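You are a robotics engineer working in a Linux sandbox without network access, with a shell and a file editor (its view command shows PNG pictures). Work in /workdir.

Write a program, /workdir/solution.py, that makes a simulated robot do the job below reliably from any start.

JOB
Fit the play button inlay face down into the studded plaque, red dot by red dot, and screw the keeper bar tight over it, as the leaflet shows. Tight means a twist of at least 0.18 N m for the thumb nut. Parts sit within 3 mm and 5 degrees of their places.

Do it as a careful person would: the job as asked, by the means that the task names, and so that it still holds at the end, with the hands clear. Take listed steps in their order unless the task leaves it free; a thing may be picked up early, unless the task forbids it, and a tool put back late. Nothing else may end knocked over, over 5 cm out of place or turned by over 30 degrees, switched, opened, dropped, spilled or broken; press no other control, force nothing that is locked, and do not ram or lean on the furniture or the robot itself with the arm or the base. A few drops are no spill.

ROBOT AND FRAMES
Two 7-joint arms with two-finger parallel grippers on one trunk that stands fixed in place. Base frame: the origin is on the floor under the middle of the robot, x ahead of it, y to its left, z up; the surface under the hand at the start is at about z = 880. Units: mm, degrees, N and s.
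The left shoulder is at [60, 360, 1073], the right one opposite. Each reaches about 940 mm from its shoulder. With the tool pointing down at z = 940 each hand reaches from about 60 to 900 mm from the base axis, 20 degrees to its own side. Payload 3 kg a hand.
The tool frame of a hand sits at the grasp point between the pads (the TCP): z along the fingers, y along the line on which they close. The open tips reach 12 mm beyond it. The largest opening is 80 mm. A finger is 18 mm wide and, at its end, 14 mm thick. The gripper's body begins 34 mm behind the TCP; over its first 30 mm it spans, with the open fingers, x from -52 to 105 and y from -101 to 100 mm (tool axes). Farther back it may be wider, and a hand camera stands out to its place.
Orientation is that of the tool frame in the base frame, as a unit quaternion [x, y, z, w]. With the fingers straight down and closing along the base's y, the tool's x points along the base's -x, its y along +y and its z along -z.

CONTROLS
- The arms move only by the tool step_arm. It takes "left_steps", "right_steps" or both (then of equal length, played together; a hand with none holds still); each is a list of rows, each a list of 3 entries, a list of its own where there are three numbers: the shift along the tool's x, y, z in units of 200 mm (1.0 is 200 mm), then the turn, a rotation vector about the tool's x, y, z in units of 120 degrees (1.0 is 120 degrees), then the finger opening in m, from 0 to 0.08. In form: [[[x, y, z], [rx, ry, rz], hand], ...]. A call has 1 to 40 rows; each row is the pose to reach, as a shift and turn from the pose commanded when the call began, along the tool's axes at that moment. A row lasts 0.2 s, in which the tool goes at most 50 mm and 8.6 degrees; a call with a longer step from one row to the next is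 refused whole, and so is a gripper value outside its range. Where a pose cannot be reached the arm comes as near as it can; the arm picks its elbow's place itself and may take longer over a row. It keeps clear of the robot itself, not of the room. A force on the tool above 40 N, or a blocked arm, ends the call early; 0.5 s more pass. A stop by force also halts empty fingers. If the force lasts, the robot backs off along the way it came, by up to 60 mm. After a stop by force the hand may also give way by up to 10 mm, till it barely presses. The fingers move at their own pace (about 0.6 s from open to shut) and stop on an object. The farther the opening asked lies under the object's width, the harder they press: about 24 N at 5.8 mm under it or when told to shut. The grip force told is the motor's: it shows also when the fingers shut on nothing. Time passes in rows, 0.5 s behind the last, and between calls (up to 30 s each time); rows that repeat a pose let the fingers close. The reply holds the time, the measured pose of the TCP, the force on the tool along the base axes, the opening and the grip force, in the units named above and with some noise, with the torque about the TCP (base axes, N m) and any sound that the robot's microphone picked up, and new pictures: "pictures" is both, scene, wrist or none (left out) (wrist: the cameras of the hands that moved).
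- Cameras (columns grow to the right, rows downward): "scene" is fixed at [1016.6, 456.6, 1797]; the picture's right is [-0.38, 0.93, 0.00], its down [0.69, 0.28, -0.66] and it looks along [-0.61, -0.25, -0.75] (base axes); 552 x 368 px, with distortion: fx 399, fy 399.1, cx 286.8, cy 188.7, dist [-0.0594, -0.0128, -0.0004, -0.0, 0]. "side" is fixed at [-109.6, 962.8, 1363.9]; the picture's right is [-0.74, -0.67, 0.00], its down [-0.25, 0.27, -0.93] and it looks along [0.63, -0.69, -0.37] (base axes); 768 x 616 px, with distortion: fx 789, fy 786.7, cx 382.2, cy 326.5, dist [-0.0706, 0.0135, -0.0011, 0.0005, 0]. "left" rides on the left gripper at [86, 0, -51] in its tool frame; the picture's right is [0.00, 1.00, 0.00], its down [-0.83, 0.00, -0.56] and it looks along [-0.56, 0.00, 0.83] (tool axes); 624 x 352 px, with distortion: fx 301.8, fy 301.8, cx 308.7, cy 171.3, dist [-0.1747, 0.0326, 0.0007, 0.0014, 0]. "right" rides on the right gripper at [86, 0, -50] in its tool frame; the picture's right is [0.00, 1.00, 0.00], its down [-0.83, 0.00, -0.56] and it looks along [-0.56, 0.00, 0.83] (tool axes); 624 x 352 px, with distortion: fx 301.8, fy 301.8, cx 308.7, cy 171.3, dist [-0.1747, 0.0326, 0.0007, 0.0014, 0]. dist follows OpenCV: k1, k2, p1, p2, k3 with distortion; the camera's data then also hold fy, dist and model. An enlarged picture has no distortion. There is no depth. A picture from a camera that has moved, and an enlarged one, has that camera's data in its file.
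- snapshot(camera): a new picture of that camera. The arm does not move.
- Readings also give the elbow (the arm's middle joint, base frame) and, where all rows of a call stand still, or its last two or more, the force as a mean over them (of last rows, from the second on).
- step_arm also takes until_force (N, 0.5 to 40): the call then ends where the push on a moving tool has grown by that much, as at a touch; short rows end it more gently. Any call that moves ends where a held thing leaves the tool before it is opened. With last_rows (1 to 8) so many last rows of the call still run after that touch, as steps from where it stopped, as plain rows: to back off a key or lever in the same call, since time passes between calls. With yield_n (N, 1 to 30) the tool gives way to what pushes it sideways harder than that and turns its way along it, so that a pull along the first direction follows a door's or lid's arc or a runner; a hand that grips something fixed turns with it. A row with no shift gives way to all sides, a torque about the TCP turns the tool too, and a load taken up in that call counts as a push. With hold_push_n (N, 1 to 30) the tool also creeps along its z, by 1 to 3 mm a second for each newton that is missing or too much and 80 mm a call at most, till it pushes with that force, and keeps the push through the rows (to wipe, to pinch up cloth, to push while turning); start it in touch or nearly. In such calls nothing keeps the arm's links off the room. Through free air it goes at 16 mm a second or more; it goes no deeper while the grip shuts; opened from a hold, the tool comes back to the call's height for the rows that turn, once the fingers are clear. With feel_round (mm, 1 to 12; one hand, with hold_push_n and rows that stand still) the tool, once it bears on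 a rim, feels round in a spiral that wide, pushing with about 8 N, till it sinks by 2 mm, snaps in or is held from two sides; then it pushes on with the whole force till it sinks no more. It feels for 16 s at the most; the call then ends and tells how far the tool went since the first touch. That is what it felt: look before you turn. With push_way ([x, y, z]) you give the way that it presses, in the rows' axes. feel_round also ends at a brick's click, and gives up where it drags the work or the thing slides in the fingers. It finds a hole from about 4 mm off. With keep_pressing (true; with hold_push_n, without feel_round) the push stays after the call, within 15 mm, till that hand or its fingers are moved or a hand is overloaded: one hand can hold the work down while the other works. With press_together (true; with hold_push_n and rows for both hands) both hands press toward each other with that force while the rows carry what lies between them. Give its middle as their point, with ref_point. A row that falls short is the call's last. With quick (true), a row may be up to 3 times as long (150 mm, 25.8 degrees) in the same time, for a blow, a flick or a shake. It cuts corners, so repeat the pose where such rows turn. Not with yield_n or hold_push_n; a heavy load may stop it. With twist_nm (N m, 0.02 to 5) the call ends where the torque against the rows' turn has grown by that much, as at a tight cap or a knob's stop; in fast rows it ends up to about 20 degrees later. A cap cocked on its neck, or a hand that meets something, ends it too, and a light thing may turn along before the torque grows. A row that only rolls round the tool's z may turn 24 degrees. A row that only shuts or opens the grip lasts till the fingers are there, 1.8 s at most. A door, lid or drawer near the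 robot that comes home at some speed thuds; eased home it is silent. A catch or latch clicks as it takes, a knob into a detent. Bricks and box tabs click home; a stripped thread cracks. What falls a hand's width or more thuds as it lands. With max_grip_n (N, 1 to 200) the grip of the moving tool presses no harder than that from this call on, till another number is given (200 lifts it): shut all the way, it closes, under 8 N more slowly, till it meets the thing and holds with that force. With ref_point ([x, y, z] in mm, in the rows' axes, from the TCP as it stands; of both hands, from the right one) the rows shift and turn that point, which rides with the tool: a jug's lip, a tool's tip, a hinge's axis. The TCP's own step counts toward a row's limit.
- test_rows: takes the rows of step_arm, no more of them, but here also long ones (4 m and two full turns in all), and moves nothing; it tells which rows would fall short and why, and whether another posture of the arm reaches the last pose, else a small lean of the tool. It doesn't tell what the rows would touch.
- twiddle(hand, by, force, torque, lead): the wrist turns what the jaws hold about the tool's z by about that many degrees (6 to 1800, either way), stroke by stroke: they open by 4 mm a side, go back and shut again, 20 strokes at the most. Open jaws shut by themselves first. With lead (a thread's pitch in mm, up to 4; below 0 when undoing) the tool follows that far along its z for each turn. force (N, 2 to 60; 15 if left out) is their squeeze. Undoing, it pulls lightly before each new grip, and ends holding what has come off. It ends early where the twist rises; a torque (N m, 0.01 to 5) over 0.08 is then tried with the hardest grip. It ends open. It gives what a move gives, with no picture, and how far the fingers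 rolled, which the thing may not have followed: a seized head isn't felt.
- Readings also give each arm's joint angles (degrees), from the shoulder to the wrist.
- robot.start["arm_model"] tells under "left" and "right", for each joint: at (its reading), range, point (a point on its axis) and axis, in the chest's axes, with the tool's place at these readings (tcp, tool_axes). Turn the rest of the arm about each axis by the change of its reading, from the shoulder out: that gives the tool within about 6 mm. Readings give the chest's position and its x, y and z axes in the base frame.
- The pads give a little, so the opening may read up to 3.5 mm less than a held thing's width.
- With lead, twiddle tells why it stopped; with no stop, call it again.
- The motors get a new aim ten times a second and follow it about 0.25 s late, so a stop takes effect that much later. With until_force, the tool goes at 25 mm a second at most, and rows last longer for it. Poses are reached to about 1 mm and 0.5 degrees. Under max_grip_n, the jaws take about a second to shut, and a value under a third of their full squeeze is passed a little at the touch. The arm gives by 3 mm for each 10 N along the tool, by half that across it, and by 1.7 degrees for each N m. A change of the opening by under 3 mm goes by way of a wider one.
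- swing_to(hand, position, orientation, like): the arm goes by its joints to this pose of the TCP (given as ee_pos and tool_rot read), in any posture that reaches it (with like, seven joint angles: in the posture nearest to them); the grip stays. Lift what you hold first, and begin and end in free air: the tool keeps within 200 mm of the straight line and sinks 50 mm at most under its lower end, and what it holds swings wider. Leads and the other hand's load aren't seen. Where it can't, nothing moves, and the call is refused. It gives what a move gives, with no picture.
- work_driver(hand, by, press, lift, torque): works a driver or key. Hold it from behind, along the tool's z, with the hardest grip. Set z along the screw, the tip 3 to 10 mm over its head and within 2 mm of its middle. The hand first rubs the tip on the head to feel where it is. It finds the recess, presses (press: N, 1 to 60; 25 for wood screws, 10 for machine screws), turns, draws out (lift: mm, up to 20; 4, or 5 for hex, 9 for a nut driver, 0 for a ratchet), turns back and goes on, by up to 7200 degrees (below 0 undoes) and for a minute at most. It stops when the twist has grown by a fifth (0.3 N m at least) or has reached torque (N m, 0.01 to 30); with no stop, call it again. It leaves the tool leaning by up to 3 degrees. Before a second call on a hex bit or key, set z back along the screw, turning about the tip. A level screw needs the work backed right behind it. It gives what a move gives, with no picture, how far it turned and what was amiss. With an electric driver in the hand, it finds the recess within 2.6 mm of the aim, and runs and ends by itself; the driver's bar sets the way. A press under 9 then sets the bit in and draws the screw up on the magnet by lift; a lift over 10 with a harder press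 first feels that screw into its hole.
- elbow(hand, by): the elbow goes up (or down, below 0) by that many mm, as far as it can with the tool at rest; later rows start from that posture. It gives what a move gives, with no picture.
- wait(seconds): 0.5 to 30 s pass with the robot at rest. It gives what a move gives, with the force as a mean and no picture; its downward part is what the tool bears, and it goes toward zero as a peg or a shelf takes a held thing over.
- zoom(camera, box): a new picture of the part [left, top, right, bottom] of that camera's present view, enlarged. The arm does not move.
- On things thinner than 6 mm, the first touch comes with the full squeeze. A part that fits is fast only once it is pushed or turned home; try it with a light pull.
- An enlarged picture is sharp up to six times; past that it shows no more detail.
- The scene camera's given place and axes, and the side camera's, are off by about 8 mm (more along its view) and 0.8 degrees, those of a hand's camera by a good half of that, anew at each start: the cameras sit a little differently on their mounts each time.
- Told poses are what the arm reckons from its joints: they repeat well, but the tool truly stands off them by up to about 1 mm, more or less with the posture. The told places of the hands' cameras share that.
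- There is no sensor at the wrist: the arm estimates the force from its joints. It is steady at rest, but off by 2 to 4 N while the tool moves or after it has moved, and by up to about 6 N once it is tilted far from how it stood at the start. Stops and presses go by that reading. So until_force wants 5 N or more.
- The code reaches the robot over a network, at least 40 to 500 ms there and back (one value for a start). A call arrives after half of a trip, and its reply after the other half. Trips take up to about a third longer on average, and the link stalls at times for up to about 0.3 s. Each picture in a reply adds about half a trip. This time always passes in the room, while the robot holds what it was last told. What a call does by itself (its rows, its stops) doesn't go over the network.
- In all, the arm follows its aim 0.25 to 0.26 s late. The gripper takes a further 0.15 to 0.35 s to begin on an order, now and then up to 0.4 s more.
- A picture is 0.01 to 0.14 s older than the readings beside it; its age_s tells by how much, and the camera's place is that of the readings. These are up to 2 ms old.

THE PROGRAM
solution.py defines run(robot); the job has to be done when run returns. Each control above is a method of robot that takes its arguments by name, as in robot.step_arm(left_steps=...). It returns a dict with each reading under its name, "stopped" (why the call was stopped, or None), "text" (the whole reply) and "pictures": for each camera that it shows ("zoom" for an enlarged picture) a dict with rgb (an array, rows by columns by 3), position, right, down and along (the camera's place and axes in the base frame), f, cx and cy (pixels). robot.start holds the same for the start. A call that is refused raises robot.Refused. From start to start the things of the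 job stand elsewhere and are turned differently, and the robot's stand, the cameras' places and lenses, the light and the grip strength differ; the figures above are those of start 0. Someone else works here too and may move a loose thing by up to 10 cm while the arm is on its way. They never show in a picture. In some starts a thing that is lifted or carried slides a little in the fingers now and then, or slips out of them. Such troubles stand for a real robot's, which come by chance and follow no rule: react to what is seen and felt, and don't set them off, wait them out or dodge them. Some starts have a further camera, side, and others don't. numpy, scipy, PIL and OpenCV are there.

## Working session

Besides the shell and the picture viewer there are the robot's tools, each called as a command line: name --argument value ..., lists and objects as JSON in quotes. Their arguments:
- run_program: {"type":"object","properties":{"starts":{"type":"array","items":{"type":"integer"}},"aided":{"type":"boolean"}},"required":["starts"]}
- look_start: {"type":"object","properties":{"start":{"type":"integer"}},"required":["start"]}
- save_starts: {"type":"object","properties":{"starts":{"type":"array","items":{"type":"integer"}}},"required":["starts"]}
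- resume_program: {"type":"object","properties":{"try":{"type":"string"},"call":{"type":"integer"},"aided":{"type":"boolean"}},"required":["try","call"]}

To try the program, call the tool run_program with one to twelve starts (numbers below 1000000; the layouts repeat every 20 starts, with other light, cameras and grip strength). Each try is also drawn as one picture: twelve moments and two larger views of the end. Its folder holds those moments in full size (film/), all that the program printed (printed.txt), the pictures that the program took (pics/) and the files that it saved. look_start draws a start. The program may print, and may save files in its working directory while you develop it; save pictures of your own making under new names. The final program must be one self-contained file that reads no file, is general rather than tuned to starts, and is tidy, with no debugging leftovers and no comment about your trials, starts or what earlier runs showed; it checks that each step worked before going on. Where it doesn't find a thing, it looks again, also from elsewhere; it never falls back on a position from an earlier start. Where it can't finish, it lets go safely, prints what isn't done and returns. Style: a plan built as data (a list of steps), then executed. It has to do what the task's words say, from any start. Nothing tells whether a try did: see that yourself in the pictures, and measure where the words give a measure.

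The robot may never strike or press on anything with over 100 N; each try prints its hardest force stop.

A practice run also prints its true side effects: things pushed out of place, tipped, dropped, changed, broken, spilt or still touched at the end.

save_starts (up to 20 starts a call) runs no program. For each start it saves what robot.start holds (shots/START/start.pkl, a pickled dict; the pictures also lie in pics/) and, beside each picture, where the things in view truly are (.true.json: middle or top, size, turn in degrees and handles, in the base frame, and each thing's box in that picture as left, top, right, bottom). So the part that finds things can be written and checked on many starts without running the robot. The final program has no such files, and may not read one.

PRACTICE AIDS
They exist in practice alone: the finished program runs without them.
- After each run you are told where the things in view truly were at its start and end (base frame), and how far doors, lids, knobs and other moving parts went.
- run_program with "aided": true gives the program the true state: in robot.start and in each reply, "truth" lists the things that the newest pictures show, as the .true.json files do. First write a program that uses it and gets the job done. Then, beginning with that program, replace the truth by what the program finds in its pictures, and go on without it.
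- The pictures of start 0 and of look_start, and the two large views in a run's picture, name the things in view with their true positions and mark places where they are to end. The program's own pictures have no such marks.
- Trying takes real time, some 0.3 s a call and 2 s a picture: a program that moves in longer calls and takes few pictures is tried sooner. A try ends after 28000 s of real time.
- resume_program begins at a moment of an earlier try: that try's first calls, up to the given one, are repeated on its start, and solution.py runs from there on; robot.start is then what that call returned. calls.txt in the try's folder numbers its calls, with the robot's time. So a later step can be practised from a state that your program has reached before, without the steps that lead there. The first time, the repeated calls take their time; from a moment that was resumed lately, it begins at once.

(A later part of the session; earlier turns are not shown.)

```bash
cd /workdir; sed -n 1,420p core.py
```

```text
"""Fit the play button inlay into the studded plaque and screw the keeper bar tight over it.

Every thing is found with the hand cameras: a colour-and-outline search gives its rough place, and
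a model of its edges, fitted to close pictures, gives its pose. Poses are 4 x 4 matrices in mm.
The plaque's frame lies on its top face in the middle of the pocket, with y along the studs.
The job itself is the list PLAN at the end of the file.
"""
from contextlib import suppress
from dataclasses import dataclass
from itertools import product

import cv2
import numpy as np
from numpy.linalg import inv, norm
from scipy.spatial.transform import Rotation

X, Y, Z = np.eye(3)


class Retry(Exception):
    """An attempt went wrong in a way that a new look and a new attempt may mend."""


class Stuck(Exception):
    """A step cannot be finished."""


# ---------------------------------------------------------------------------------------- geometry

def turn(axis, degrees=1.0):
    return cv2.Rodrigues(np.radians(degrees) * np.asarray(axis, float))[0]


def rotvec(R):
    return Rotation.from_matrix(R).as_rotvec(degrees=True)


def pose(at=(0, 0, 0), R=np.eye(3)):
    T = np.eye(4)
    T[:3, :3], T[:3, 3] = R, at
    return T


def place(T):
    return T[:3, 3]


def carry(T, points):
    return np.asarray(points, float) @ T[:3, :3].T + place(T)


def shifted(T, by):
    return pose(place(T) + by, T[:3, :3])


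def at_height(T, z):
    return shifted(T, (z - T[2, 3]) * Z)


def unit(v):
    return v / np.maximum(norm(v, axis=-1, keepdims=True), 1e-9)


def heading(v):
    return np.degrees(np.arctan2(v[1], v[0]))


def wrap(degrees):
    return (degrees + 180) % 360 - 180


def tilt(T):
    return np.degrees(np.arccos(np.clip(T[2, 2], -1, 1)))


def down(yaw, pitch=0.0):
    """The fingers point down. At yaw 0 they close along y; a pitch raises the camera."""
    return turn(Z, yaw) @ turn(Y, 180 + pitch)


def corners(T, half):
    return carry(T, np.array(list(product((-1, 1), repeat=3))) * half)


def patch(half_x, half_y, at=(0, 0, 0), step=2.0):
    xs, ys = (np.linspace(-h, h, int(2 * h / step) + 1) for h in (half_x, half_y))
    return np.array([(x, y, 0) for x in xs for y in ys]) + at


def rim(half_x, half_y, radius, at=(0, 0, 0), face=1, wall=True, step=3.0):
    """Edge points along a rounded rectangle. Each has a place, an outward normal and the normals
    of the two faces that meet there; it shows where one of those faces does."""
    points, normals = [], []
    for quarter in range(4):
        a, b = (half_x, half_y) if quarter % 2 == 0 else (half_y, half_x)
        n, m = round(2 * (b - radius) / step), round(radius * np.pi / 2 / step)
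        along = np.r_[(2 * np.arange(n) + 1) / max(n, 1) - 1, np.ones(m)] * (b - radius)
        angle = np.r_[np.zeros(n), (np.arange(m) + 0.5) / max(m, 1) * np.pi / 2]
        out = np.c_[np.cos(angle), np.sin(angle), 0 * angle]
        core = np.c_[np.full(n + m, a - radius), along, 0 * angle]
        R = turn(Z, 90 * quarter)
        points.append((core + radius * out) @ R.T + at)
        normals.append(out @ R.T)
    points, normals = np.vstack(points), np.vstack(normals)
    flat = np.tile(face * Z, (len(points), 1))
    return np.stack([points, normals, flat, normals if wall else flat], axis=1)


def ring(radius, at=(0, 0, 0), face=1, wall=False, n=16):
    return rim(radius, radius, radius, at, face, wall, 2 * np.pi * radius / n)


def beyond(edges, axis, limit):
    return edges[np.abs(edges[:, 0, axis]) > limit]


# ------------------------------------------------------------------------------ the kit's drawings

@dataclass(eq=False)
class Kind:
    """A part. Its frame lies in its middle, with z up; the fingers close along its y."""
    name: str
    half: tuple             # half its size
    edges: np.ndarray       # for fitting
    outline: np.ndarray     # for the rough search, as is `paint`: (colour, points, weight)
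    paint: list
    yaws: range             # the turns that the rough search tries
    likely: float           # the score from which a place is worth a close look
    leans: list             # the ways it may lie, from where that search finds it
    slopes: list = (np.eye(3),)     # of the planes in which a close view is searched
    spins: range = (0,)     # the turns about z in which it looks the same
    shifts: tuple = (0,)    # where along its x it may be gripped
    clearance: float = 0    # of the finger tips over its foot
    flat: float = 15        # up to this lean it is gripped as if it lay flat
    clear: float = 0.62     # the quality from which a fit to a loose part is trusted


PLAQUE_OUTSIDE = np.vstack([
    rim(89, 73, 2, (-25, 0, 0), step=5),
    beyond(rim(45, 14, 8, wall=False), 0, 30),
    ring(4.4, (36, 32, 0), n=24)])
PLAQUE_POCKET = beyond(rim(27.8, 42.8, 4.5, wall=False), 1, 16)
PLAQUE = Kind(
    "plaque", (70, 80, 5),
    edges=np.vstack([PLAQUE_OUTSIDE, PLAQUE_POCKET, rim(21, 36, 6, (0, 0, -10), wall=False)]),
    outline=np.vstack([PLAQUE_OUTSIDE, PLAQUE_POCKET]),
    paint=[("red", patch(2, 2, (36, 32, 0)), 0.3)],
    yaws=range(-45, 46, 3), likely=0.8, leans=[])

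INLAY_DOT = (32, -19.1, 6)
INLAY = Kind(
    "inlay", (42, 27, 6),
    edges=np.vstack([rim(42, 27, 4, 6 * Z), rim(42, 27, 4, -5.5 * Z, -1, step=6), ring(4.4, INLAY_DOT, n=24)]),
    outline=rim(42, 27, 4),
    paint=[("red", patch(2, 2, (32, -19, 0)), 0.5)],
    yaws=range(0, 360, 5), likely=0.88,
    leans=[pose(-6 * Z, turn(axis, 8)) for axis in (0 * Z, X, -X, Y, -Y)],
    slopes=[turn(turn(Z, way) @ Y, lean) for lean, step in ((0, 360), (22, 45), (38, 30), (52, 30))
            for way in range(0, 360, step)],
    shifts=(0, -12, 12, -22, 22), clearance=3, flat=70)

BAR = Kind(
    "keeper bar", (70, 10, 4.5),
    edges=np.vstack([rim(70, 9.9, 4, 4.5 * face * Z, face, step=4) for face in (1, -1)]
                    + [ring(3.7, (x, 0, 4.5 * face), face) for x in (-57, 57) for face in (1, -1)]),
    outline=rim(70, 10, 4, step=6),
    paint=[("brown", patch(68, 6), 1.2), ("brown", rim(76, 18, 0)[:, 0], -0.3),
           ("brown", np.vstack([patch(14, 6, (x, 0, 0)) for x in (-88, 88)]), -0.7)],
    yaws=range(0, 180, 3), likely=0.9,
    leans=[pose((x, y, 0), turn(X, roll)) for roll in range(-60, 91, 30) for x in (-8, 0, 8) for y in (-4, 0, 4)]
    + [pose((x, 0, 0), turn(Y, pitch) @ turn(X, roll)) for pitch in (-24, -16, -8, 8, 16, 24)
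       for roll in (0, 90) for x in (-6, 6)],
    spins=(0, 180), shifts=(0, -12, 12, -24, 24), clearance=2, flat=30)

NUT = Kind(
    "thumb nut", (12.8, 12.8, 6.5),
    edges=np.vstack([ring(12.8, 6.5 * Z, 1, True, 40), ring(12.8, -2.5 * Z, -1, True, 40),
                     ring(3.3, 6.5 * Z, n=20), ring(3.3, -6.5 * Z, -1, n=20), ring(7.5, -6.5 * Z, -1, n=24)]),
    outline=rim(12, 12, 12)[:0],
    paint=[("brass", patch(8, 8), 1.5), ("brass", ring(20)[:, 0], -0.8)],
    yaws=range(1), likely=0.55,
    leans=[pose(R=turn(Z, way) @ turn(Y, lean)) @ pose(-2 * Z) for lean in (0, 25, 50, 75, 105, 130, 155, 180)
           for way in (range(0, 360, 45) if lean % 180 else (0,))],
    spins=range(0, 360, 10), clearance=4, flat=12, clear=0.55)
NUT_UPSIDE_DOWN = pose(4 * Z, turn(X, 180))


@dataclass(eq=False)
class Seat:
    """Where a part belongs, in the plaque's frame."""
    kind: Kind
    pose: np.ndarray
    entry: float            # how high over its rest the part meets the pocket or the stud
    play: float             # how far the fingers may open to let go
    leeway: float = 4.5     # how far off its middle the part may be held
    thread: float = 0       # how high over the seat it rests until it is screwed down


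POCKET = Seat(INLAY, pose(-4 * Z, turn(Z, 90)), entry=10, play=5)
STUDS = Seat(BAR, pose(6.5 * Z, turn(Z, 90)), entry=25, play=12, leeway=29)
RIGHT_STUD, LEFT_STUD = (Seat(NUT, pose((0, y, 17.5)), entry=10, play=9, thread=6) for y in (-57, 57))
PITCH = 1.0                 # of the thread
TIGHT = 0.21                # N m, with a margin over the 0.18 that count as tight

BOARD = (pose((-25, 0, -26.5)), (110, 260, 7.5))
SLAB = (pose((-25, 0, -9.5)), (89, 73, 9.5))
FIXTURES = [BOARD, SLAB,
            (pose((-25, 0, -14)), (99, 83, 5)),                                      # its fences
            *[(pose((0, y, 13.5)), (8, 8, 13.5)) for y in (-57, 57)],                # studs
            *[(pose((-25, 175 + y, -15.5)), (30, 4, 3.5)) for y in (-28, 28)]]       # the inlay's rails
RESTS = {INLAY: [(-25, 175, -12), (-25, -170, -19)],                                 # to set a part down
         BAR: [(-80, 0, 0), (-60, -170, -19), (10, -170, -19)],
         NUT: [(-80, 0, 0), (-80, -40, 0), (-80, 40, 0), (-25, -170, -19)]}
GROUNDS = [((25, -85, -13), (200, 340), 1),     # to search: (middle, span, share of the usual score that will do)
           ((-25, 0, 12), (100, 90), 0.75)]     # a part that has fallen on the plaque may lie aslant
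LOOKOUTS = [(-25, -130), (-25, 130), (70, -80), (-25, -300), (70, 80), (-70, -30)]
CARRY = 58                  # the TCP's height over the plaque at which a held part clears the studs,
HANG = 21                   # if it hangs no lower than this under the TCP


# ------------------------------------------------------------------------------------------ vision

class View:
    """A picture from a hand camera. `mount` corrects that camera's told pose in all of its views."""

    def __init__(self, picture, mount):
        self.rgb = np.asarray(picture["rgb"], np.float32)
        self.told = pose(picture["position"], np.array([picture[k] for k in ("right", "down", "along")]).T)
        self.mount = mount
        self.focal = np.array([picture["f"], picture.get("fy", picture["f"])])
        self.middle = np.array([picture["cx"], picture["cy"]]) - 0.5
        self.size = np.array(self.rgb.shape[1::-1])
        self.bend = picture.get("dist", (0, 0))[:2]
        self.blockers = []
        self.tensors = {}

    @property
    def camera(self):
        return self.told @ self.mount

    def project(self, points):
        camera = self.camera
        local = (points - place(camera)) @ camera[:3, :3]
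        xy = local[..., :2] / np.maximum(local[..., 2:], 1)
        r2 = np.minimum((xy ** 2).sum(-1, keepdims=True), 2.5)
        return xy * (1 + self.bend[0] * r2 + self.bend[1] * r2 ** 2) * self.focal + self.middle

    def shows(self, points):
        """Which points are in the picture, and not behind one of the boxes in `blockers`."""
        pixels = self.project(points)
        shown = ((pixels > 3) & (pixels < self.size - 4)).all(-1)
        for box, half in self.blockers:
            back = inv(box)
            eye = carry(back, place(self.camera))
            ray = carry(back, points) - eye + 1e-9
            a, b = (-eye - half) / ray, (half - eye) / ray
            enter, leave = np.minimum(a, b).max(-1), np.maximum(a, b).min(-1)
            shown &= (enter > leave) | (enter > 0.995) | (leave < 0)
        return shown

    def tensor(self, blur):
        blur = 2 ** (round(2 * np.log2(np.clip(blur, 1, 8))) / 2)
        if blur not in self.tensors:
            self.tensors[blur] = edge_tensor(self.rgb, blur)
        return self.tensors[blur]


FAINT = 0.02                # an edge of this contrast counts half
CELL = 2.0                  # mm to a cell in the rough search


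def sample(image, pixels):
    pixels = pixels.astype(np.float32)
    return cv2.remap(image, pixels[..., 0], pixels[..., 1], cv2.INTER_LINEAR, borderMode=cv2.BORDER_REPLICATE)


def edge_tensor(rgb, blur):
    """For each pixel: the squared colour contrast, and that times the cosine and sine of twice its direction."""
    smooth = cv2.GaussianBlur(rgb, (0, 0), blur)
    grey = smooth.mean(2, keepdims=True)
    level = cv2.GaussianBlur(grey, (0, 0), 4 * blur)[..., None] + 15
    gy, gx = (g * blur / level for g in np.gradient(grey + 2.5 * (smooth - grey), axis=(0, 1)))
    return np.dstack([p.mean(2) for p in (gx * gx + gy * gy, gx * gx - gy * gy, 2 * gx * gy)]).astype(np.float32)


def colours(rgb):
    """For each pixel, how much it looks like each of the kit's colours."""
    logs = np.log(rgb + 5)
    red, yellow = logs[..., 0] - logs[..., 1], logs[..., :2].mean(2) - logs[..., 2]
    return {"brass": np.clip((yellow - red) / 0.8, 0, 1),
            "brown": np.clip((red - 0.35 * yellow) / 0.3, 0, 1) * np.clip(yellow / 0.15, 0, 1),
            "red": np.clip((red - 0.3) / 0.5, 0, 1)}


def shows_dot(view, T):
    """Whether an inlay's red dot is seen where the pose T has it."""
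    points = carry(T, patch(2, 2, INLAY_DOT))
    return colours(sample(view.rgb, view.project(points)[None]))["red"].mean() > 0.5


def scan(view, kind, middle, span, count=1, slope=np.eye(3)):
    """Search a plane round `middle` for a part. Gives (score, pose) of the best places."""
    size = max(np.abs(points).max() for points in [kind.outline[:, 0]] + [p for _, p, _ in kind.paint] if len(points))
    border = int(1.3 * size / CELL) + 2
    xs, ys = (CELL * np.arange(-n - border, n + border + 1) for n in np.int_(np.array(span) / CELL))
    grid = np.stack(np.meshgrid(xs, ys, [0], indexing="ij"), -1)[:, :, 0] @ slope.T + middle
    density = view.focal[0] / norm(middle - place(view.camera))
    rgb = sample(cv2.GaussianBlur(view.rgb, (0, 0), 0.4 * CELL * density), view.project(grid))
    contrast, cos, sin = np.moveaxis(edge_tensor(rgb, 1), 2, 0)
    layers = dict(colours(rgb), cos=cos / (contrast + 0.03 ** 2), sin=sin / (contrast + 0.03 ** 2))
    shown = view.shows(grid)
    scores = []
    for yaw in kind.yaws:
        R = turn(Z, yaw)
        nx, ny, _ = R @ kind.outline[:, 1].T
        terms = [("cos", kind.outline[:, 0], ny ** 2 - nx ** 2), ("sin", kind.outline[:, 0], 2 * nx * ny)]
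        kernels = {}
        for layer, points, weight in (terms if len(nx) else []) + kind.paint:
            kernel = kernels.setdefault(layer, np.zeros((2 * border + 1,) * 2, np.float32))
            cells = np.round((points @ R.T)[:, :2] / CELL).astype(int) + border
            np.add.at(kernel, tuple(cells.T), weight / len(points))
        scores.append(sum(cv2.filter2D(np.float32(layers[layer] * shown), -1, kernel, borderType=cv2.BORDER_CONSTANT)
                          for layer, kernel in kernels.items()))
    inner = (slice(border, -border),) * 2
    best, which, grid = np.max(scores, 0)[inner], np.argmax(scores, 0)[inner], grid[inner]
    found = []
    for _ in range(count):
        cell = np.unravel_index(best.argmax(), best.shape)
        found.append((best[cell], pose(grid[cell], slope @ turn(Z, kind.yaws[which[cell]]))))
        best[norm(grid - grid[cell], axis=-1) < 1.5 * kind.half[0]] = -1
    return found


def read_edges(view, edges, T, reach):
    """Seek a model's edges within `reach` mm of where the pose T puts them. Gives for each point
    its place, the way across it, how far off the edge is seen, how clear it is, and how well it agrees."""
    points = carry(T, edges[:, 0])
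    out, face, wall = (edges[:, k] @ T[:3, :3].T for k in (1, 2, 3))
    ray = unit(points - place(view.camera))
    shown = (np.minimum((face * ray).sum(1), (wall * ray).sum(1)) < -0.12) & view.shows(points)
    if shown.sum() < 8:
        return np.zeros((0, 3)), np.zeros((0, 3)), np.zeros(0), np.zeros(0), np.zeros(0)
    points, along = points[shown], np.cross(face, out)[shown]
    pixels, way = view.project(points), unit(np.cross(along, ray[shown]))
    normal = unit(view.project(points + 0.1 * along) - pixels)[:, ::-1] * (1, -1)
    scale = ((view.project(points + way) - pixels) * normal).sum(1)
    density = np.median(np.abs(scale))
    offsets = np.linspace(-1, 1, 21) * max(reach, 2 / density)
    tensor = sample(view.tensor(density * max(reach / 10, 0.2)),
                    pixels[:, None] + (scale[:, None] * offsets)[..., None] * normal[:, None])
    nx, ny = normal.T[..., None]
    across = np.maximum(tensor[..., 1] * (nx ** 2 - ny ** 2) + tensor[..., 2] * 2 * nx * ny, 0)
    clear = (across / (tensor[..., 0] + FAINT ** 2))[:, 1:-1]
    before, here, after = np.sqrt([across[:, :-2], across[:, 1:-1], across[:, 2:]])
    merit = ((here >= before) & (here > after)) * clear * here ** 0.3 * np.exp(-(offsets[1:-1] / offsets[-1]) ** 2)
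    peak = np.arange(len(points)), merit.argmax(1)
    a, b, c = before[peak], here[peak], after[peak]
    between = np.clip(0.5 * (a - c) / np.minimum(a - 2 * b + c, -1e-9), -1, 1)
    miss = offsets[peak[1] + 1] + between * (offsets[1] - offsets[0])
    weight = clear[peak] * (merit[peak] > 0)
    return points, way, miss, weight, weight * np.exp(-0.5 * (miss / max(0.35, 1 / density, reach / 5)) ** 2)


@dataclass
class Fit:
    pose: np.ndarray
    score: float            # to choose between fits
    quality: float          # the share of the edges that is seen where it should be, in the worst view


def refine(views, edges, T, reaches, prior, slack, axes=np.eye(3), mount_slack=None):
    """Move the pose T till the edges lie on those in the views. `slack` says how far it may stray from
    `prior`, along and about the given axes. With `mount_slack`, the camera's mount is fitted too."""
    mount = views[0].mount
    free = 6 if mount_slack is None else 12
    stiff = np.array([*slack, *(mount_slack or ())], float) ** -2
    for reach in reaches:
        rows, misses, weights = [], [], []
        for view in views:
            points, way, miss, weight, _ = read_edges(view, edges, T, reach)
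            rows.append(np.hstack([
                sign * np.hstack([way @ about, np.radians(np.cross(points - pivot, way)) @ about])
                for sign, pivot, about in ((1, place(T), axes), (-1, place(view.camera), view.camera[:3, :3]))]))
            misses.append(miss)
            weights.append(weight)
        J, miss, weight = np.vstack(rows)[:, :free], np.concatenate(misses), np.concatenate(weights)
        strayed = np.r_[(place(T) - place(prior)) @ axes, rotvec(T[:3, :3] @ prior[:3, :3].T) @ axes,
                        place(mount), rotvec(mount[:3, :3])][:free]
        step = np.zeros(free)
        for width in (reach / 2, reach / 4, reach / 6):
            w = weight / (1 + ((miss - J @ step) / width) ** 2) / (0.4 + reach / 2) ** 2
            step = np.linalg.solve(J.T @ (J * w[:, None]) + np.diag(stiff), J.T @ (w * miss) - stiff * strayed)
        T = pose(place(T) + axes @ step[:3], turn(axes @ step[3:6]) @ T[:3, :3])
        if mount_slack:
            mount[:] = mount @ pose(step[6:9], turn(step[9:]))
    agreement = [read_edges(view, edges, T, reaches[-1])[4] for view in views]
    return Fit(T, sum((a - 0.3).sum() for a in agreement), min(a.mean() if len(a) else 0 for a in agreement))


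def fit_part(views, kind, guesses, slack, axes=None):
    """The best fit from any of the guesses, or from a random step away from the best so far.
    The slack counts along the given axes, or else along those of each guess."""
    def fit(T, reaches, prior):
        return refine(views, kind.edges, T, reaches, prior, slack, prior[:3, :3] if axes is None else axes), prior

    def ranked(results):
        return sorted(results, key=lambda result: -result[0].score)

    fine = (3, 2, 1.5, 1, 1)
    rough = ranked(fit(T, (5, 4, 2.5), T) for T in guesses)
    best, prior = ranked(fit(found.pose, fine, T) for found, T in rough[:6])[0]
    random = np.random.default_rng(0)
    spread = np.r_[1.8, 1.8, 1.8, 140 / np.array(kind.half)[[1, 0, 0]]]
    about = np.eye(3) if axes is None else best.pose[:3, :3].T @ axes
    for _ in range(16):
        step = random.normal(0, np.minimum(slack, np.r_[spread[:3], spread[3:] @ np.abs(about)]))
        T = best.pose @ pose(about @ step[:3], turn(about @ step[3:]))
        best, prior = ranked([(best, prior), fit(T, fine, prior)])[0]
    return best
```

```bash
cd /workdir; sed -n 420,840p core.py
```

```text
def align(views, rough):
    """Shift the camera's mount till the plaque is found in the same place in all views. Gives that pose."""
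    mount = views[0].mount
    rows, spots = [], []
    for view in views:
        found = scan(view, PLAQUE, place(rough), (24, 24))[0][1]
        ray = place(found) - place(view.camera)
        slide = (np.eye(3) - np.outer(ray / ray[2], Z)) @ view.camera[:3, :3]
        rows.append(np.c_[np.eye(2), -slide[:2]])
        spots.append(place(found)[:2])
    rows.append(np.c_[np.zeros((3, 2)), 0.3 * np.eye(3)])
    x, y, *shift = np.linalg.lstsq(np.vstack(rows), np.r_[np.ravel(spots), -0.3 * place(mount)], rcond=None)[0]
    mount[:3, 3] += shift
    return pose((x, y, rough[2, 3]), found[:3, :3])


def crossing(views, points):
    """Where the lines of sight through these points come nearest to each other."""
    eyes = [place(view.camera) for view in views]
    across = [np.eye(3) - np.outer(ray, ray) for ray in unit(np.array(points) - eyes)]
    return np.linalg.solve(sum(across), sum(A @ eye for A, eye in zip(across, eyes)))


# ---------------------------------------------------------------------------------------- the arms

TIP = 12                    # the finger tips beyond the TCP
HAND_BODY = np.vstack([patch(32, 100, -34 * Z, 16), patch(14, 14, (91, 0, -34), 14)])


def finger_points(opening):
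    return np.array([(x, side * (opening / 2 + out), z) for x in (-9, 0, 9) for side in (-1, 1)
                     for out, z in ((0, TIP), (7, TIP), (14, TIP), (19, -6), (26, -20))])


class Arm:
    """One arm. Rows count from the commanded pose, so that is kept in `aim`; `tool` is the measured one."""

    def __init__(self, robot, side):
        self.robot, self.side = robot, side
        self.sign = 1 if side == "right" else -1
        self.shoulder = np.add(robot.start["chest position"], robot.start["arm_model"][side]["point"][0])
        self.read(robot.start)
        self.aim, self.grip = self.tool, 80
        self.posture = robot.start[side + "_joint angles"]
        self.cramped = False    # whether it has fallen short in its present posture
        self.gate, self.berth = (pose((480, -y * self.sign, 1250), down(0)) for y in (100, 400))
        self.mount = np.eye(4)
        self.lens = View(robot.start["pictures"][side], self.mount)
        self.lens_in_tool = inv(self.tool) @ self.lens.told
        self.plaque = None      # the plaque's pose as this arm measures it
        self.load = None        # the kind of part that it holds,
        self.held = None        # that part's pose in the tool's frame,
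        self.width = None       # and the opening on it

    def read(self, reply):
        R = Rotation.from_quat(reply[self.side + "_tool_rot"]).as_matrix()
        self.tool = pose(reply[self.side + "_ee_pos"], R)
        self.opening = reply[self.side + "_opening"]
        self.twist = reply[self.side + "_torque"][2]

    def easy_yaw(self, point):
        """The yaw at which the last joint stands in the middle of its range."""
        return heading(point - self.shoulder) + 45 * self.sign

    def split(self, T):
        """A tool pose as its lean from straight down and a yaw near the easy one."""
        axis = np.cross(-Z, T[:3, 2])
        lean = unit(axis) * np.degrees(np.arctan2(norm(axis), -T[2, 2]))
        easy = self.easy_yaw(place(T))
        return lean, easy + wrap(heading(-(turn(lean).T @ T[:3, 0])) - easy)

    def stretch(self, T):
        """How far a tool pose lies beyond the arm's easy reach."""
        wrist = carry(T, -207 * Z) - self.shoulder
        along = wrist @ T[:3, 2]
        return max(np.hypot(along, np.sqrt(wrist @ wrist - along ** 2) - 88) - 700, 0)

    def strain(self, T):
        """That, and by how many degrees the pose lies beyond the last joint's range."""
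        return self.stretch(T) + max(abs(self.split(T)[1] - self.easy_yaw(place(T))) - 145, 0)

    def within_reach(self, T):
        while self.stretch(T) > 10:
            T = shifted(T, -5 * unit(place(T) - self.shoulder))
        return T

    def send(self, steps, goal, **options):
        """Play steps (shift, turn) that end at `goal`. True if the call was stopped."""
        rows = [[list(shift / 200), list(rotation / 120), self.grip / 1000] for shift, rotation in steps]
        reply = self.robot.step_arm(**{self.side + "_steps": rows}, **options)
        self.read(reply)
        short = "out of reach" in reply["text"]
        if short or "measured one" in reply["text"] or norm(place(self.tool) - place(goal)) > 6 and "until_force" not in options:
            self.aim = self.tool
        elif reply["stopped"]:
            way = unit(place(goal) - place(self.aim))
            self.aim = shifted(self.aim, way * (way @ (place(self.tool) - place(self.aim))))
        else:
            self.aim = goal
        if self.load and self.opening < self.width - 5:
            name, self.load = self.load.name, None
            raise Retry(f"the {name} left the fingers")
        if short:
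            self.cramped = True
            raise Retry(f"the {self.side} arm falls short")
        return bool(reply["stopped"])

    def follow(self, waypoints, step, **options):
        """Go through the waypoints in rows of `step` mm. True if something stopped the arm."""
        path, start, swing = [], self.aim, 0
        for end in waypoints:
            (lean0, yaw0), (lean1, yaw1) = self.split(start), self.split(end)
            angle = norm(lean1 - lean0) + abs(yaw1 - yaw0)
            n = int(np.ceil(max(norm(place(end) - place(start)) / step, angle / 8) - 0.01))
            path += [pose(place(start) + k / n * (place(end) - place(start)),
                          turn(lean0 + k / n * (lean1 - lean0)) @ down(yaw0 + k / n * (yaw1 - yaw0)))
                     for k in range(1, n + 1)]
            start, swing = end, swing + angle
        path.append(start)
        rows = 21 if swing > 160 else 40        # a call's turn must stay under half a circle
        for first in range(0, len(path), rows):
            part = path[first:first + rows]
            steps = [(place(D), rotvec(D[:3, :3])) for D in inv(self.aim) @ np.array(part)]
            if self.send(steps, part[-1], **options):
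                return True
        return False

    def move(self, *waypoints, step=None):
        if self.follow(waypoints, step or (30 if self.load else 45)):
            raise Retry(f"the {self.side} arm was stopped on its way")

    def settle(self, T, step=10):
        """Move to a pose, and make up for what the arm misses it by sideways."""
        self.move(T, step=step)
        error = (place(T) - place(self.tool)) * (1, 1, 0)
        if norm(error) > 1.2:
            self.move(shifted(self.aim, 0.7 * error))

    def feel(self, by, step, force=8):
        """Shift the tool until it meets something. True if it did."""
        return self.follow([shifted(self.aim, by)], step, until_force=force)

    def fingers(self, opening, **options):
        self.grip = opening
        if opening:
            self.load = None
        self.send([(0 * Z, 0 * Z)], self.aim, **options)

    def take(self, kind, width, force=200):
        self.fingers(0, max_grip_n=force)
        if not -4 < self.opening - width < 2.5:
            raise Retry(f"the fingers closed to {self.opening:.0f} mm on the {kind.name}")
        self.load, self.width = kind, self.opening

    def roll(self, degrees, advance=0.0, step=23.9, **options):
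        """Turn about the tool's z, in rows of `step` degrees. True if the call was stopped."""
        n = int(abs(degrees) / step) + 1
        steps = [(advance * k / n * Z, degrees * k / n * Z) for k in range(1, n + 1)]
        return self.send(steps, self.aim @ pose(advance * Z, turn(Z, degrees)), **options)

    def unwind(self, T):
        """Swing to a pose, in a posture like the one that the arm started in."""
        with suppress(self.robot.Refused):
            self.read(self.robot.swing_to(hand=self.side, position=list(place(T)), like=list(self.posture),
                                          orientation=list(Rotation.from_matrix(T[:3, :3]).as_quat())))
            self.aim, self.cramped = self.tool, False

    def picture(self, points=None):
        """A new view: of these points, enlarged, or else all that the camera sees."""
        if points is None:
            picture = self.robot.snapshot(camera=self.side)["pictures"][self.side]
        else:
            self.lens.told = self.tool @ self.lens_in_tool
            pixels = self.lens.project(points)
            low = np.clip(pixels.min(0), 0, self.lens.size - 40)
            high = np.clip(pixels.max(0), low + 40, self.lens.size)
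            picture = self.robot.zoom(camera=self.side, box=[int(v) for v in (*low, *high)])["pictures"]["zoom"]
        view = View(picture, self.mount)
        # The told places of the camera and the tool drift apart with the posture; the tool's is the one that counts.
        view.told[:3, 3] = place(self.tool) - view.told[:3, :3] @ place(inv(self.lens_in_tool))
        view.blockers = [(self.tool @ pose((0, side * (self.opening / 2 + out), z)), (9.5, out - 0.5, 13))
                         for side in (-1, 1) for out, z in ((8, -1), (14, -25))]
        return view


# ----------------------------------------------------------------------------------------- the job

SEEN = 0.5                  # a fit of this quality is trusted
FREE = (8, 8, 8, 25, 25, 15)
NUDGED = (4, 4, 0.7, 1, 1, 4)
STROKE = 260                # degrees that the wrist turns a nut in one grip
SQUEEZE = 30                # N on a nut: enough to tighten it, and the pads slip before the thread suffers


class Job:
    def __init__(self, robot):
        self.arms = {side: Arm(robot, side) for side in ("left", "right")}
        self.arm = self.arms["left"]    # the arm that is over the bench; the other one is parked
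        self.rough_plaque = None
        self.loose = []         # (kind, pose) of the parts that were last seen lying about
        self.seated = {}        # seat: the pose of its part in the plaque's frame
        self.tight = set()      # the seats whose nuts have borne the full twist

    # ---- getting about

    @property
    def plaque(self):
        return self.rough_plaque if self.arm.plaque is None else self.arm.plaque

    def travel(self, *goals):
        """Rise clear of the work and go through the goals, or over those that lie low."""
        arm, safe = self.arm, 0
        if self.plaque is not None:
            hangs = [T[2, 3] - corners(T @ arm.held, arm.load.half)[:, 2].min() for T in (arm.aim, *goals) if arm.load]
            safe = self.plaque[2, 3] + CARRY + max([HANG, *hangs]) - HANG
        start, *others = (at_height(T, max(T[2, 3], safe)) for T in (arm.aim, *goals))
        arm.move(start, *map(arm.within_reach, others))

    def park(self):
        self.travel(self.arm.gate)
        self.arm.move(self.arm.berth)

    def use(self, arm):
        if self.arm is not arm:
            self.park()
            self.arm = arm
            arm.move(arm.gate)

    def other(self, arm):
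        return self.arms["left" if arm.side == "right" else "right"]

    def clash(self, points, skip=None):
        """A cost for points that come down on, or close beside, the fixtures and the parts."""
        boxes = [(self.plaque @ T, half) for T, half in FIXTURES]
        boxes += [(self.plaque @ T, seat.kind.half) for seat, T in self.seated.items()]
        boxes += [(T, kind.half) for kind, T in self.loose if skip is None or norm(place(T) - place(skip)) > 18]
        cost = 0.0
        for T, half in boxes:
            aside = (np.abs(carry(inv(T), points))[:, :2] - half[:2]).max(1)
            over = points[:, 2] - T[2, 3] - half[2]
            gap = np.maximum(aside, np.maximum(over, 20 * over)).min()
            cost += np.interp(gap, (-15, 0, 2, 10), (100, 30, 6, 0))
        return cost

    def overhang(self, tool):
        """A cost for the hand standing out past the board's back and sides, where other things stand."""
        x, y, _ = carry(inv(self.plaque @ BOARD[0]) @ tool, HAND_BODY).T
        return max(np.maximum(x - BOARD[1][0], np.abs(y) - BOARD[1][1]).max(), 0) / 20

    @staticmethod
    def vantage(arm, point, distance, pitch, yaw):
        """The tool pose from which the camera looks at a point."""
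        camera = arm.lens_in_tool
        sight = place(camera) + distance * turn(Y, 12) @ camera[:3, 2]
        return pose(point - down(yaw, pitch) @ sight, down(yaw, pitch))

    def effort(self, arm, tool):
        """A cost for bringing an arm to a pose."""
        swing = abs(arm.split(tool)[1] - arm.split(arm.aim)[1])
        return 3 * arm.strain(tool) + self.overhang(tool) + 3 * (arm is not self.arm) + swing / 150

    # ---- looking

    def look(self, T=None, half=None, through=None):
        """A view of a box. All known parts hide what is behind them, except the one given in `through`."""
        arm = self.arm
        view = arm.picture(None if T is None else corners(T, half))
        view.blockers += [(self.plaque @ at, np.add(seat.kind.half, (1.5, 1.5, 0.3)))
                          for seat, at in self.seated.items() if seat is not through]
        if arm.load and through is not arm:
            view.blockers.append((arm.tool @ arm.held, np.add(arm.load.half, 2)))
        return view

    def find_plaque(self):
        self.arm.move(self.arm.berth)
        self.arm = self.arms["right"]
        for x, y in ((570, -60), (520, -200), (680, 60), (520, 120)):
            self.travel(self.vantage(self.arm, np.array([x, y, 880]), 480, 15, 0))
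            score, found = scan(self.look(), PLAQUE, np.array([x, y, 914]), (200, 280))[0]
            if score > PLAQUE.likely:
                self.rough_plaque = found
                return
        raise Stuck("the plaque is not to be seen")

    def calibrate(self, side):
        """Fit the plaque's pose and the camera's mount together, to views from three ways."""
        arm = self.arms[side]
        self.use(arm)
        rough, easy = self.rough_plaque, arm.easy_yaw(place(self.rough_plaque))
        for extra in (0, 25, -25):
            views = []
            for distance, pitch, yaw in ((250, 0, -65), (175, -18, -45), (170, 8, 45)):
                self.travel(self.vantage(arm, place(rough), distance, pitch, easy + arm.sign * yaw + extra))
                views.append(self.look(rough, PLAQUE.half))
            for guess in (0 * Z, 8 * Z, -8 * Z):
                arm.mount[:] = pose(guess)
                start = align(views, align(views, rough))
                fit = refine(views, PLAQUE.edges, start, (7, 6, 4, 3, 2, 1.5, 1, 1), rough,
                             (20, 20, 0.7, 0.1, 0.1, 5), mount_slack=(3, 3, 5, 0.4, 0.4, 0.4))
                if fit.quality > 0.7:
                    arm.plaque = self.rough_plaque = fit.pose
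                    return
            arm.mount[:] = np.eye(4)
        raise Stuck(f"the {side} camera gets no clear view of the plaque")

    def measure_plaque(self):
        """The plaque has play between its fences, and the arm's error changes with its posture."""
        view = self.look(self.plaque, PLAQUE.half)
        fit = refine([view], PLAQUE_OUTSIDE if self.seated else PLAQUE.edges, self.plaque, (4, 3, 2, 1.5, 1, 1),
                     self.plaque, (1.5, 1.5, 0.5, 0.02, 0.02, 1))
        if fit.quality < SEEN:
            raise Retry("the plaque is not seen where it was")
        self.arm.plaque = fit.pose

    def survey(self, kind, x, y):
        """Note the loose parts seen from high over the board. Gives the likeliest places for one kind."""
        self.use(self.arms["right" if y < 0 else "left"])
        yaw = heading(self.plaque[:3, 0])
        self.travel(self.vantage(self.arm, carry(self.plaque, (x, y, -19)), 380, 20, yaw))
        view = self.look()
        wanted = {seat.kind for seat in (POCKET, STUDS, RIGHT_STUD, LEFT_STUD) if seat not in self.seated}
        found = {k: [] for k in wanted}
        for k in wanted:
            spots = [(score, T) for middle, span, share in GROUNDS
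                     for score, T in scan(view, k, carry(self.plaque, middle), span, 3) if score > share * k.likely]
            for score, T in sorted(spots, key=lambda spot: -spot[0]):
                if all(norm(place(T) - place(P)) > 40 for _, P in found[k]):
                    found[k].append((score, T))
        self.loose = [(k, T) for k in wanted for score, T in found[k][:2 if k is NUT else 1] if score > k.likely]
        return [T for _, T in found[kind]]

    def outward(self, T):
        """The way from the middle of the board to a part."""
        return unit((place(T) - place(self.plaque @ BOARD[0])) * (1, 1, 0))

    def inspect(self, kind, rough, again=False):
        """The pose of a part from two close views, or None if there is no such part. The bar is viewed
        from across it, where its holes show even if it stands on edge; `again` views from elsewhere."""
        def cost(arm, yaw):
            tool = self.vantage(arm, place(rough), distance, 16, yaw)
            return self.effort(arm, tool) - 4 * (kind is BAR) * tool[:3, 0] @ self.outward(rough)

        distance = 165 + 0.7 * kind.half[0]
        yaws = heading(rough[:3, 0]) + np.array([90, -90]) if kind is BAR else range(0, 360, 15)
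        arm, yaw = min(product(self.arms.values(), yaws), key=lambda option: cost(*option))
        if again:
            arm, yaw = min(product(self.arms.values(), (yaw - 50, yaw + 50)), key=lambda option: cost(*option))
        self.use(arm)
        room = np.add(kind.half, (22, 20, 15))
        self.travel(self.vantage(arm, place(rough), distance, 16, yaw))
        steep = self.look(rough, room)
        spots = []
        for slope in kind.slopes:
            spots.append((*scan(steep, kind, place(rough), (30, 30), slope=slope)[0], slope))
            if spots[0][0] > 1.5 * kind.likely:
                break
        spots = sorted(spots, key=lambda spot: -spot[0])[:4]
        score, rough, _ = spots[0]
        if score < 0.8 * kind.likely:
            return None
        self.travel(self.vantage(arm, place(rough), distance, -8, yaw))
        views = [steep, self.look(rough, room)]
        guesses = []
        for _, first, slope in spots:
            score, second = scan(views[1], kind, place(first), (30, 30), slope=slope)[0]
            middle = crossing(views, [place(first), place(second)])
            if score > 0.6 * kind.likely and abs(middle[2] - rough[2, 3]) < 55:
                guesses += [pose(middle, first[:3, :3]) @ lean for lean in kind.leans]
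        if not guesses:
            return None
        fit = fit_part(views, kind, guesses, FREE)
        if kind is NUT:
            fit = max(fit, fit_part(views, kind, [fit.pose @ NUT_UPSIDE_DOWN], FREE), key=lambda f: f.score)
        T = fit.pose
        fence = kind is BAR and any((np.abs(place(inv(self.plaque @ at) @ T)) < half).all() for at, half in FIXTURES)
        if fit.quality < kind.clear or fence or kind is INLAY and not shows_dot(steep, T):
            return None
        if kind is BAR and T[:3, 2] @ (Z + 0.3 * self.outward(T)) < 0:      # it is the same on both faces
            T = T @ pose(R=turn(X, 180))
        return T

    def find(self, kind, hint):
        found = None if hint is None else self.inspect(kind, hint)
        tried = []
        lookouts = LOOKOUTS[1::-1] + LOOKOUTS[2:] if kind is INLAY else LOOKOUTS
        for x, y in lookouts[:1] + lookouts:
            if found is not None:
                break
            for spot in self.survey(kind, x, y)[:2]:
                visits = sum(norm(place(spot) - p) < 20 for p in tried)
                if found is None and visits < 3:
                    found = self.inspect(kind, spot, again=visits == 1)
                    tried.append(place(spot))
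        if found is None:
            raise Stuck(f"the {kind.name} is not to be seen")
        return found

    def confirm(self, kind, T, tolerance):
        """The pose of a part that should still be at T."""
        view = self.look(T, np.add(kind.half, 8))
        view.blockers += [(self.plaque @ at, np.subtract(half, 0.5)) for at, half in (BOARD, SLAB)]
        fit = fit_part([view], kind, [T], NUDGED, np.eye(3))
        if fit.quality < SEEN or norm(place(fit.pose) - place(T)) > tolerance:
            raise Retry(f"the {kind.name} is no longer where it was")
        return fit.pose

    def measure_load(self):
        """Where the part sits in the fingers. They keep it square, but it may slide and tip between them."""
        arm, kind = self.arm, self.arm.load
        T = arm.tool @ arm.held
        view = self.look(T, np.add(kind.half, (8, 5, 6)), through=arm)
        for guesses in ([(0, 0, 0)], product((-8, 0, 8), (0, 5), (-25, -12, 0, 12, 25))):
            fit = fit_part([view], kind, [arm.tool @ pose(place(arm.held) + (x, 0, z), turn(Y, tip) @ arm.held[:3, :3])
                                          for x, z, tip in guesses], (6, 1.5, 4, 0.7, 10, 0.7), arm.tool[:3, :3])
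            if fit.quality > 0.65:
                break
        if fit.quality < SEEN:
            raise Retry(f"the {kind.name} is not seen clearly in the fingers")
        arm.held = inv(arm.tool) @ fit.pose
```

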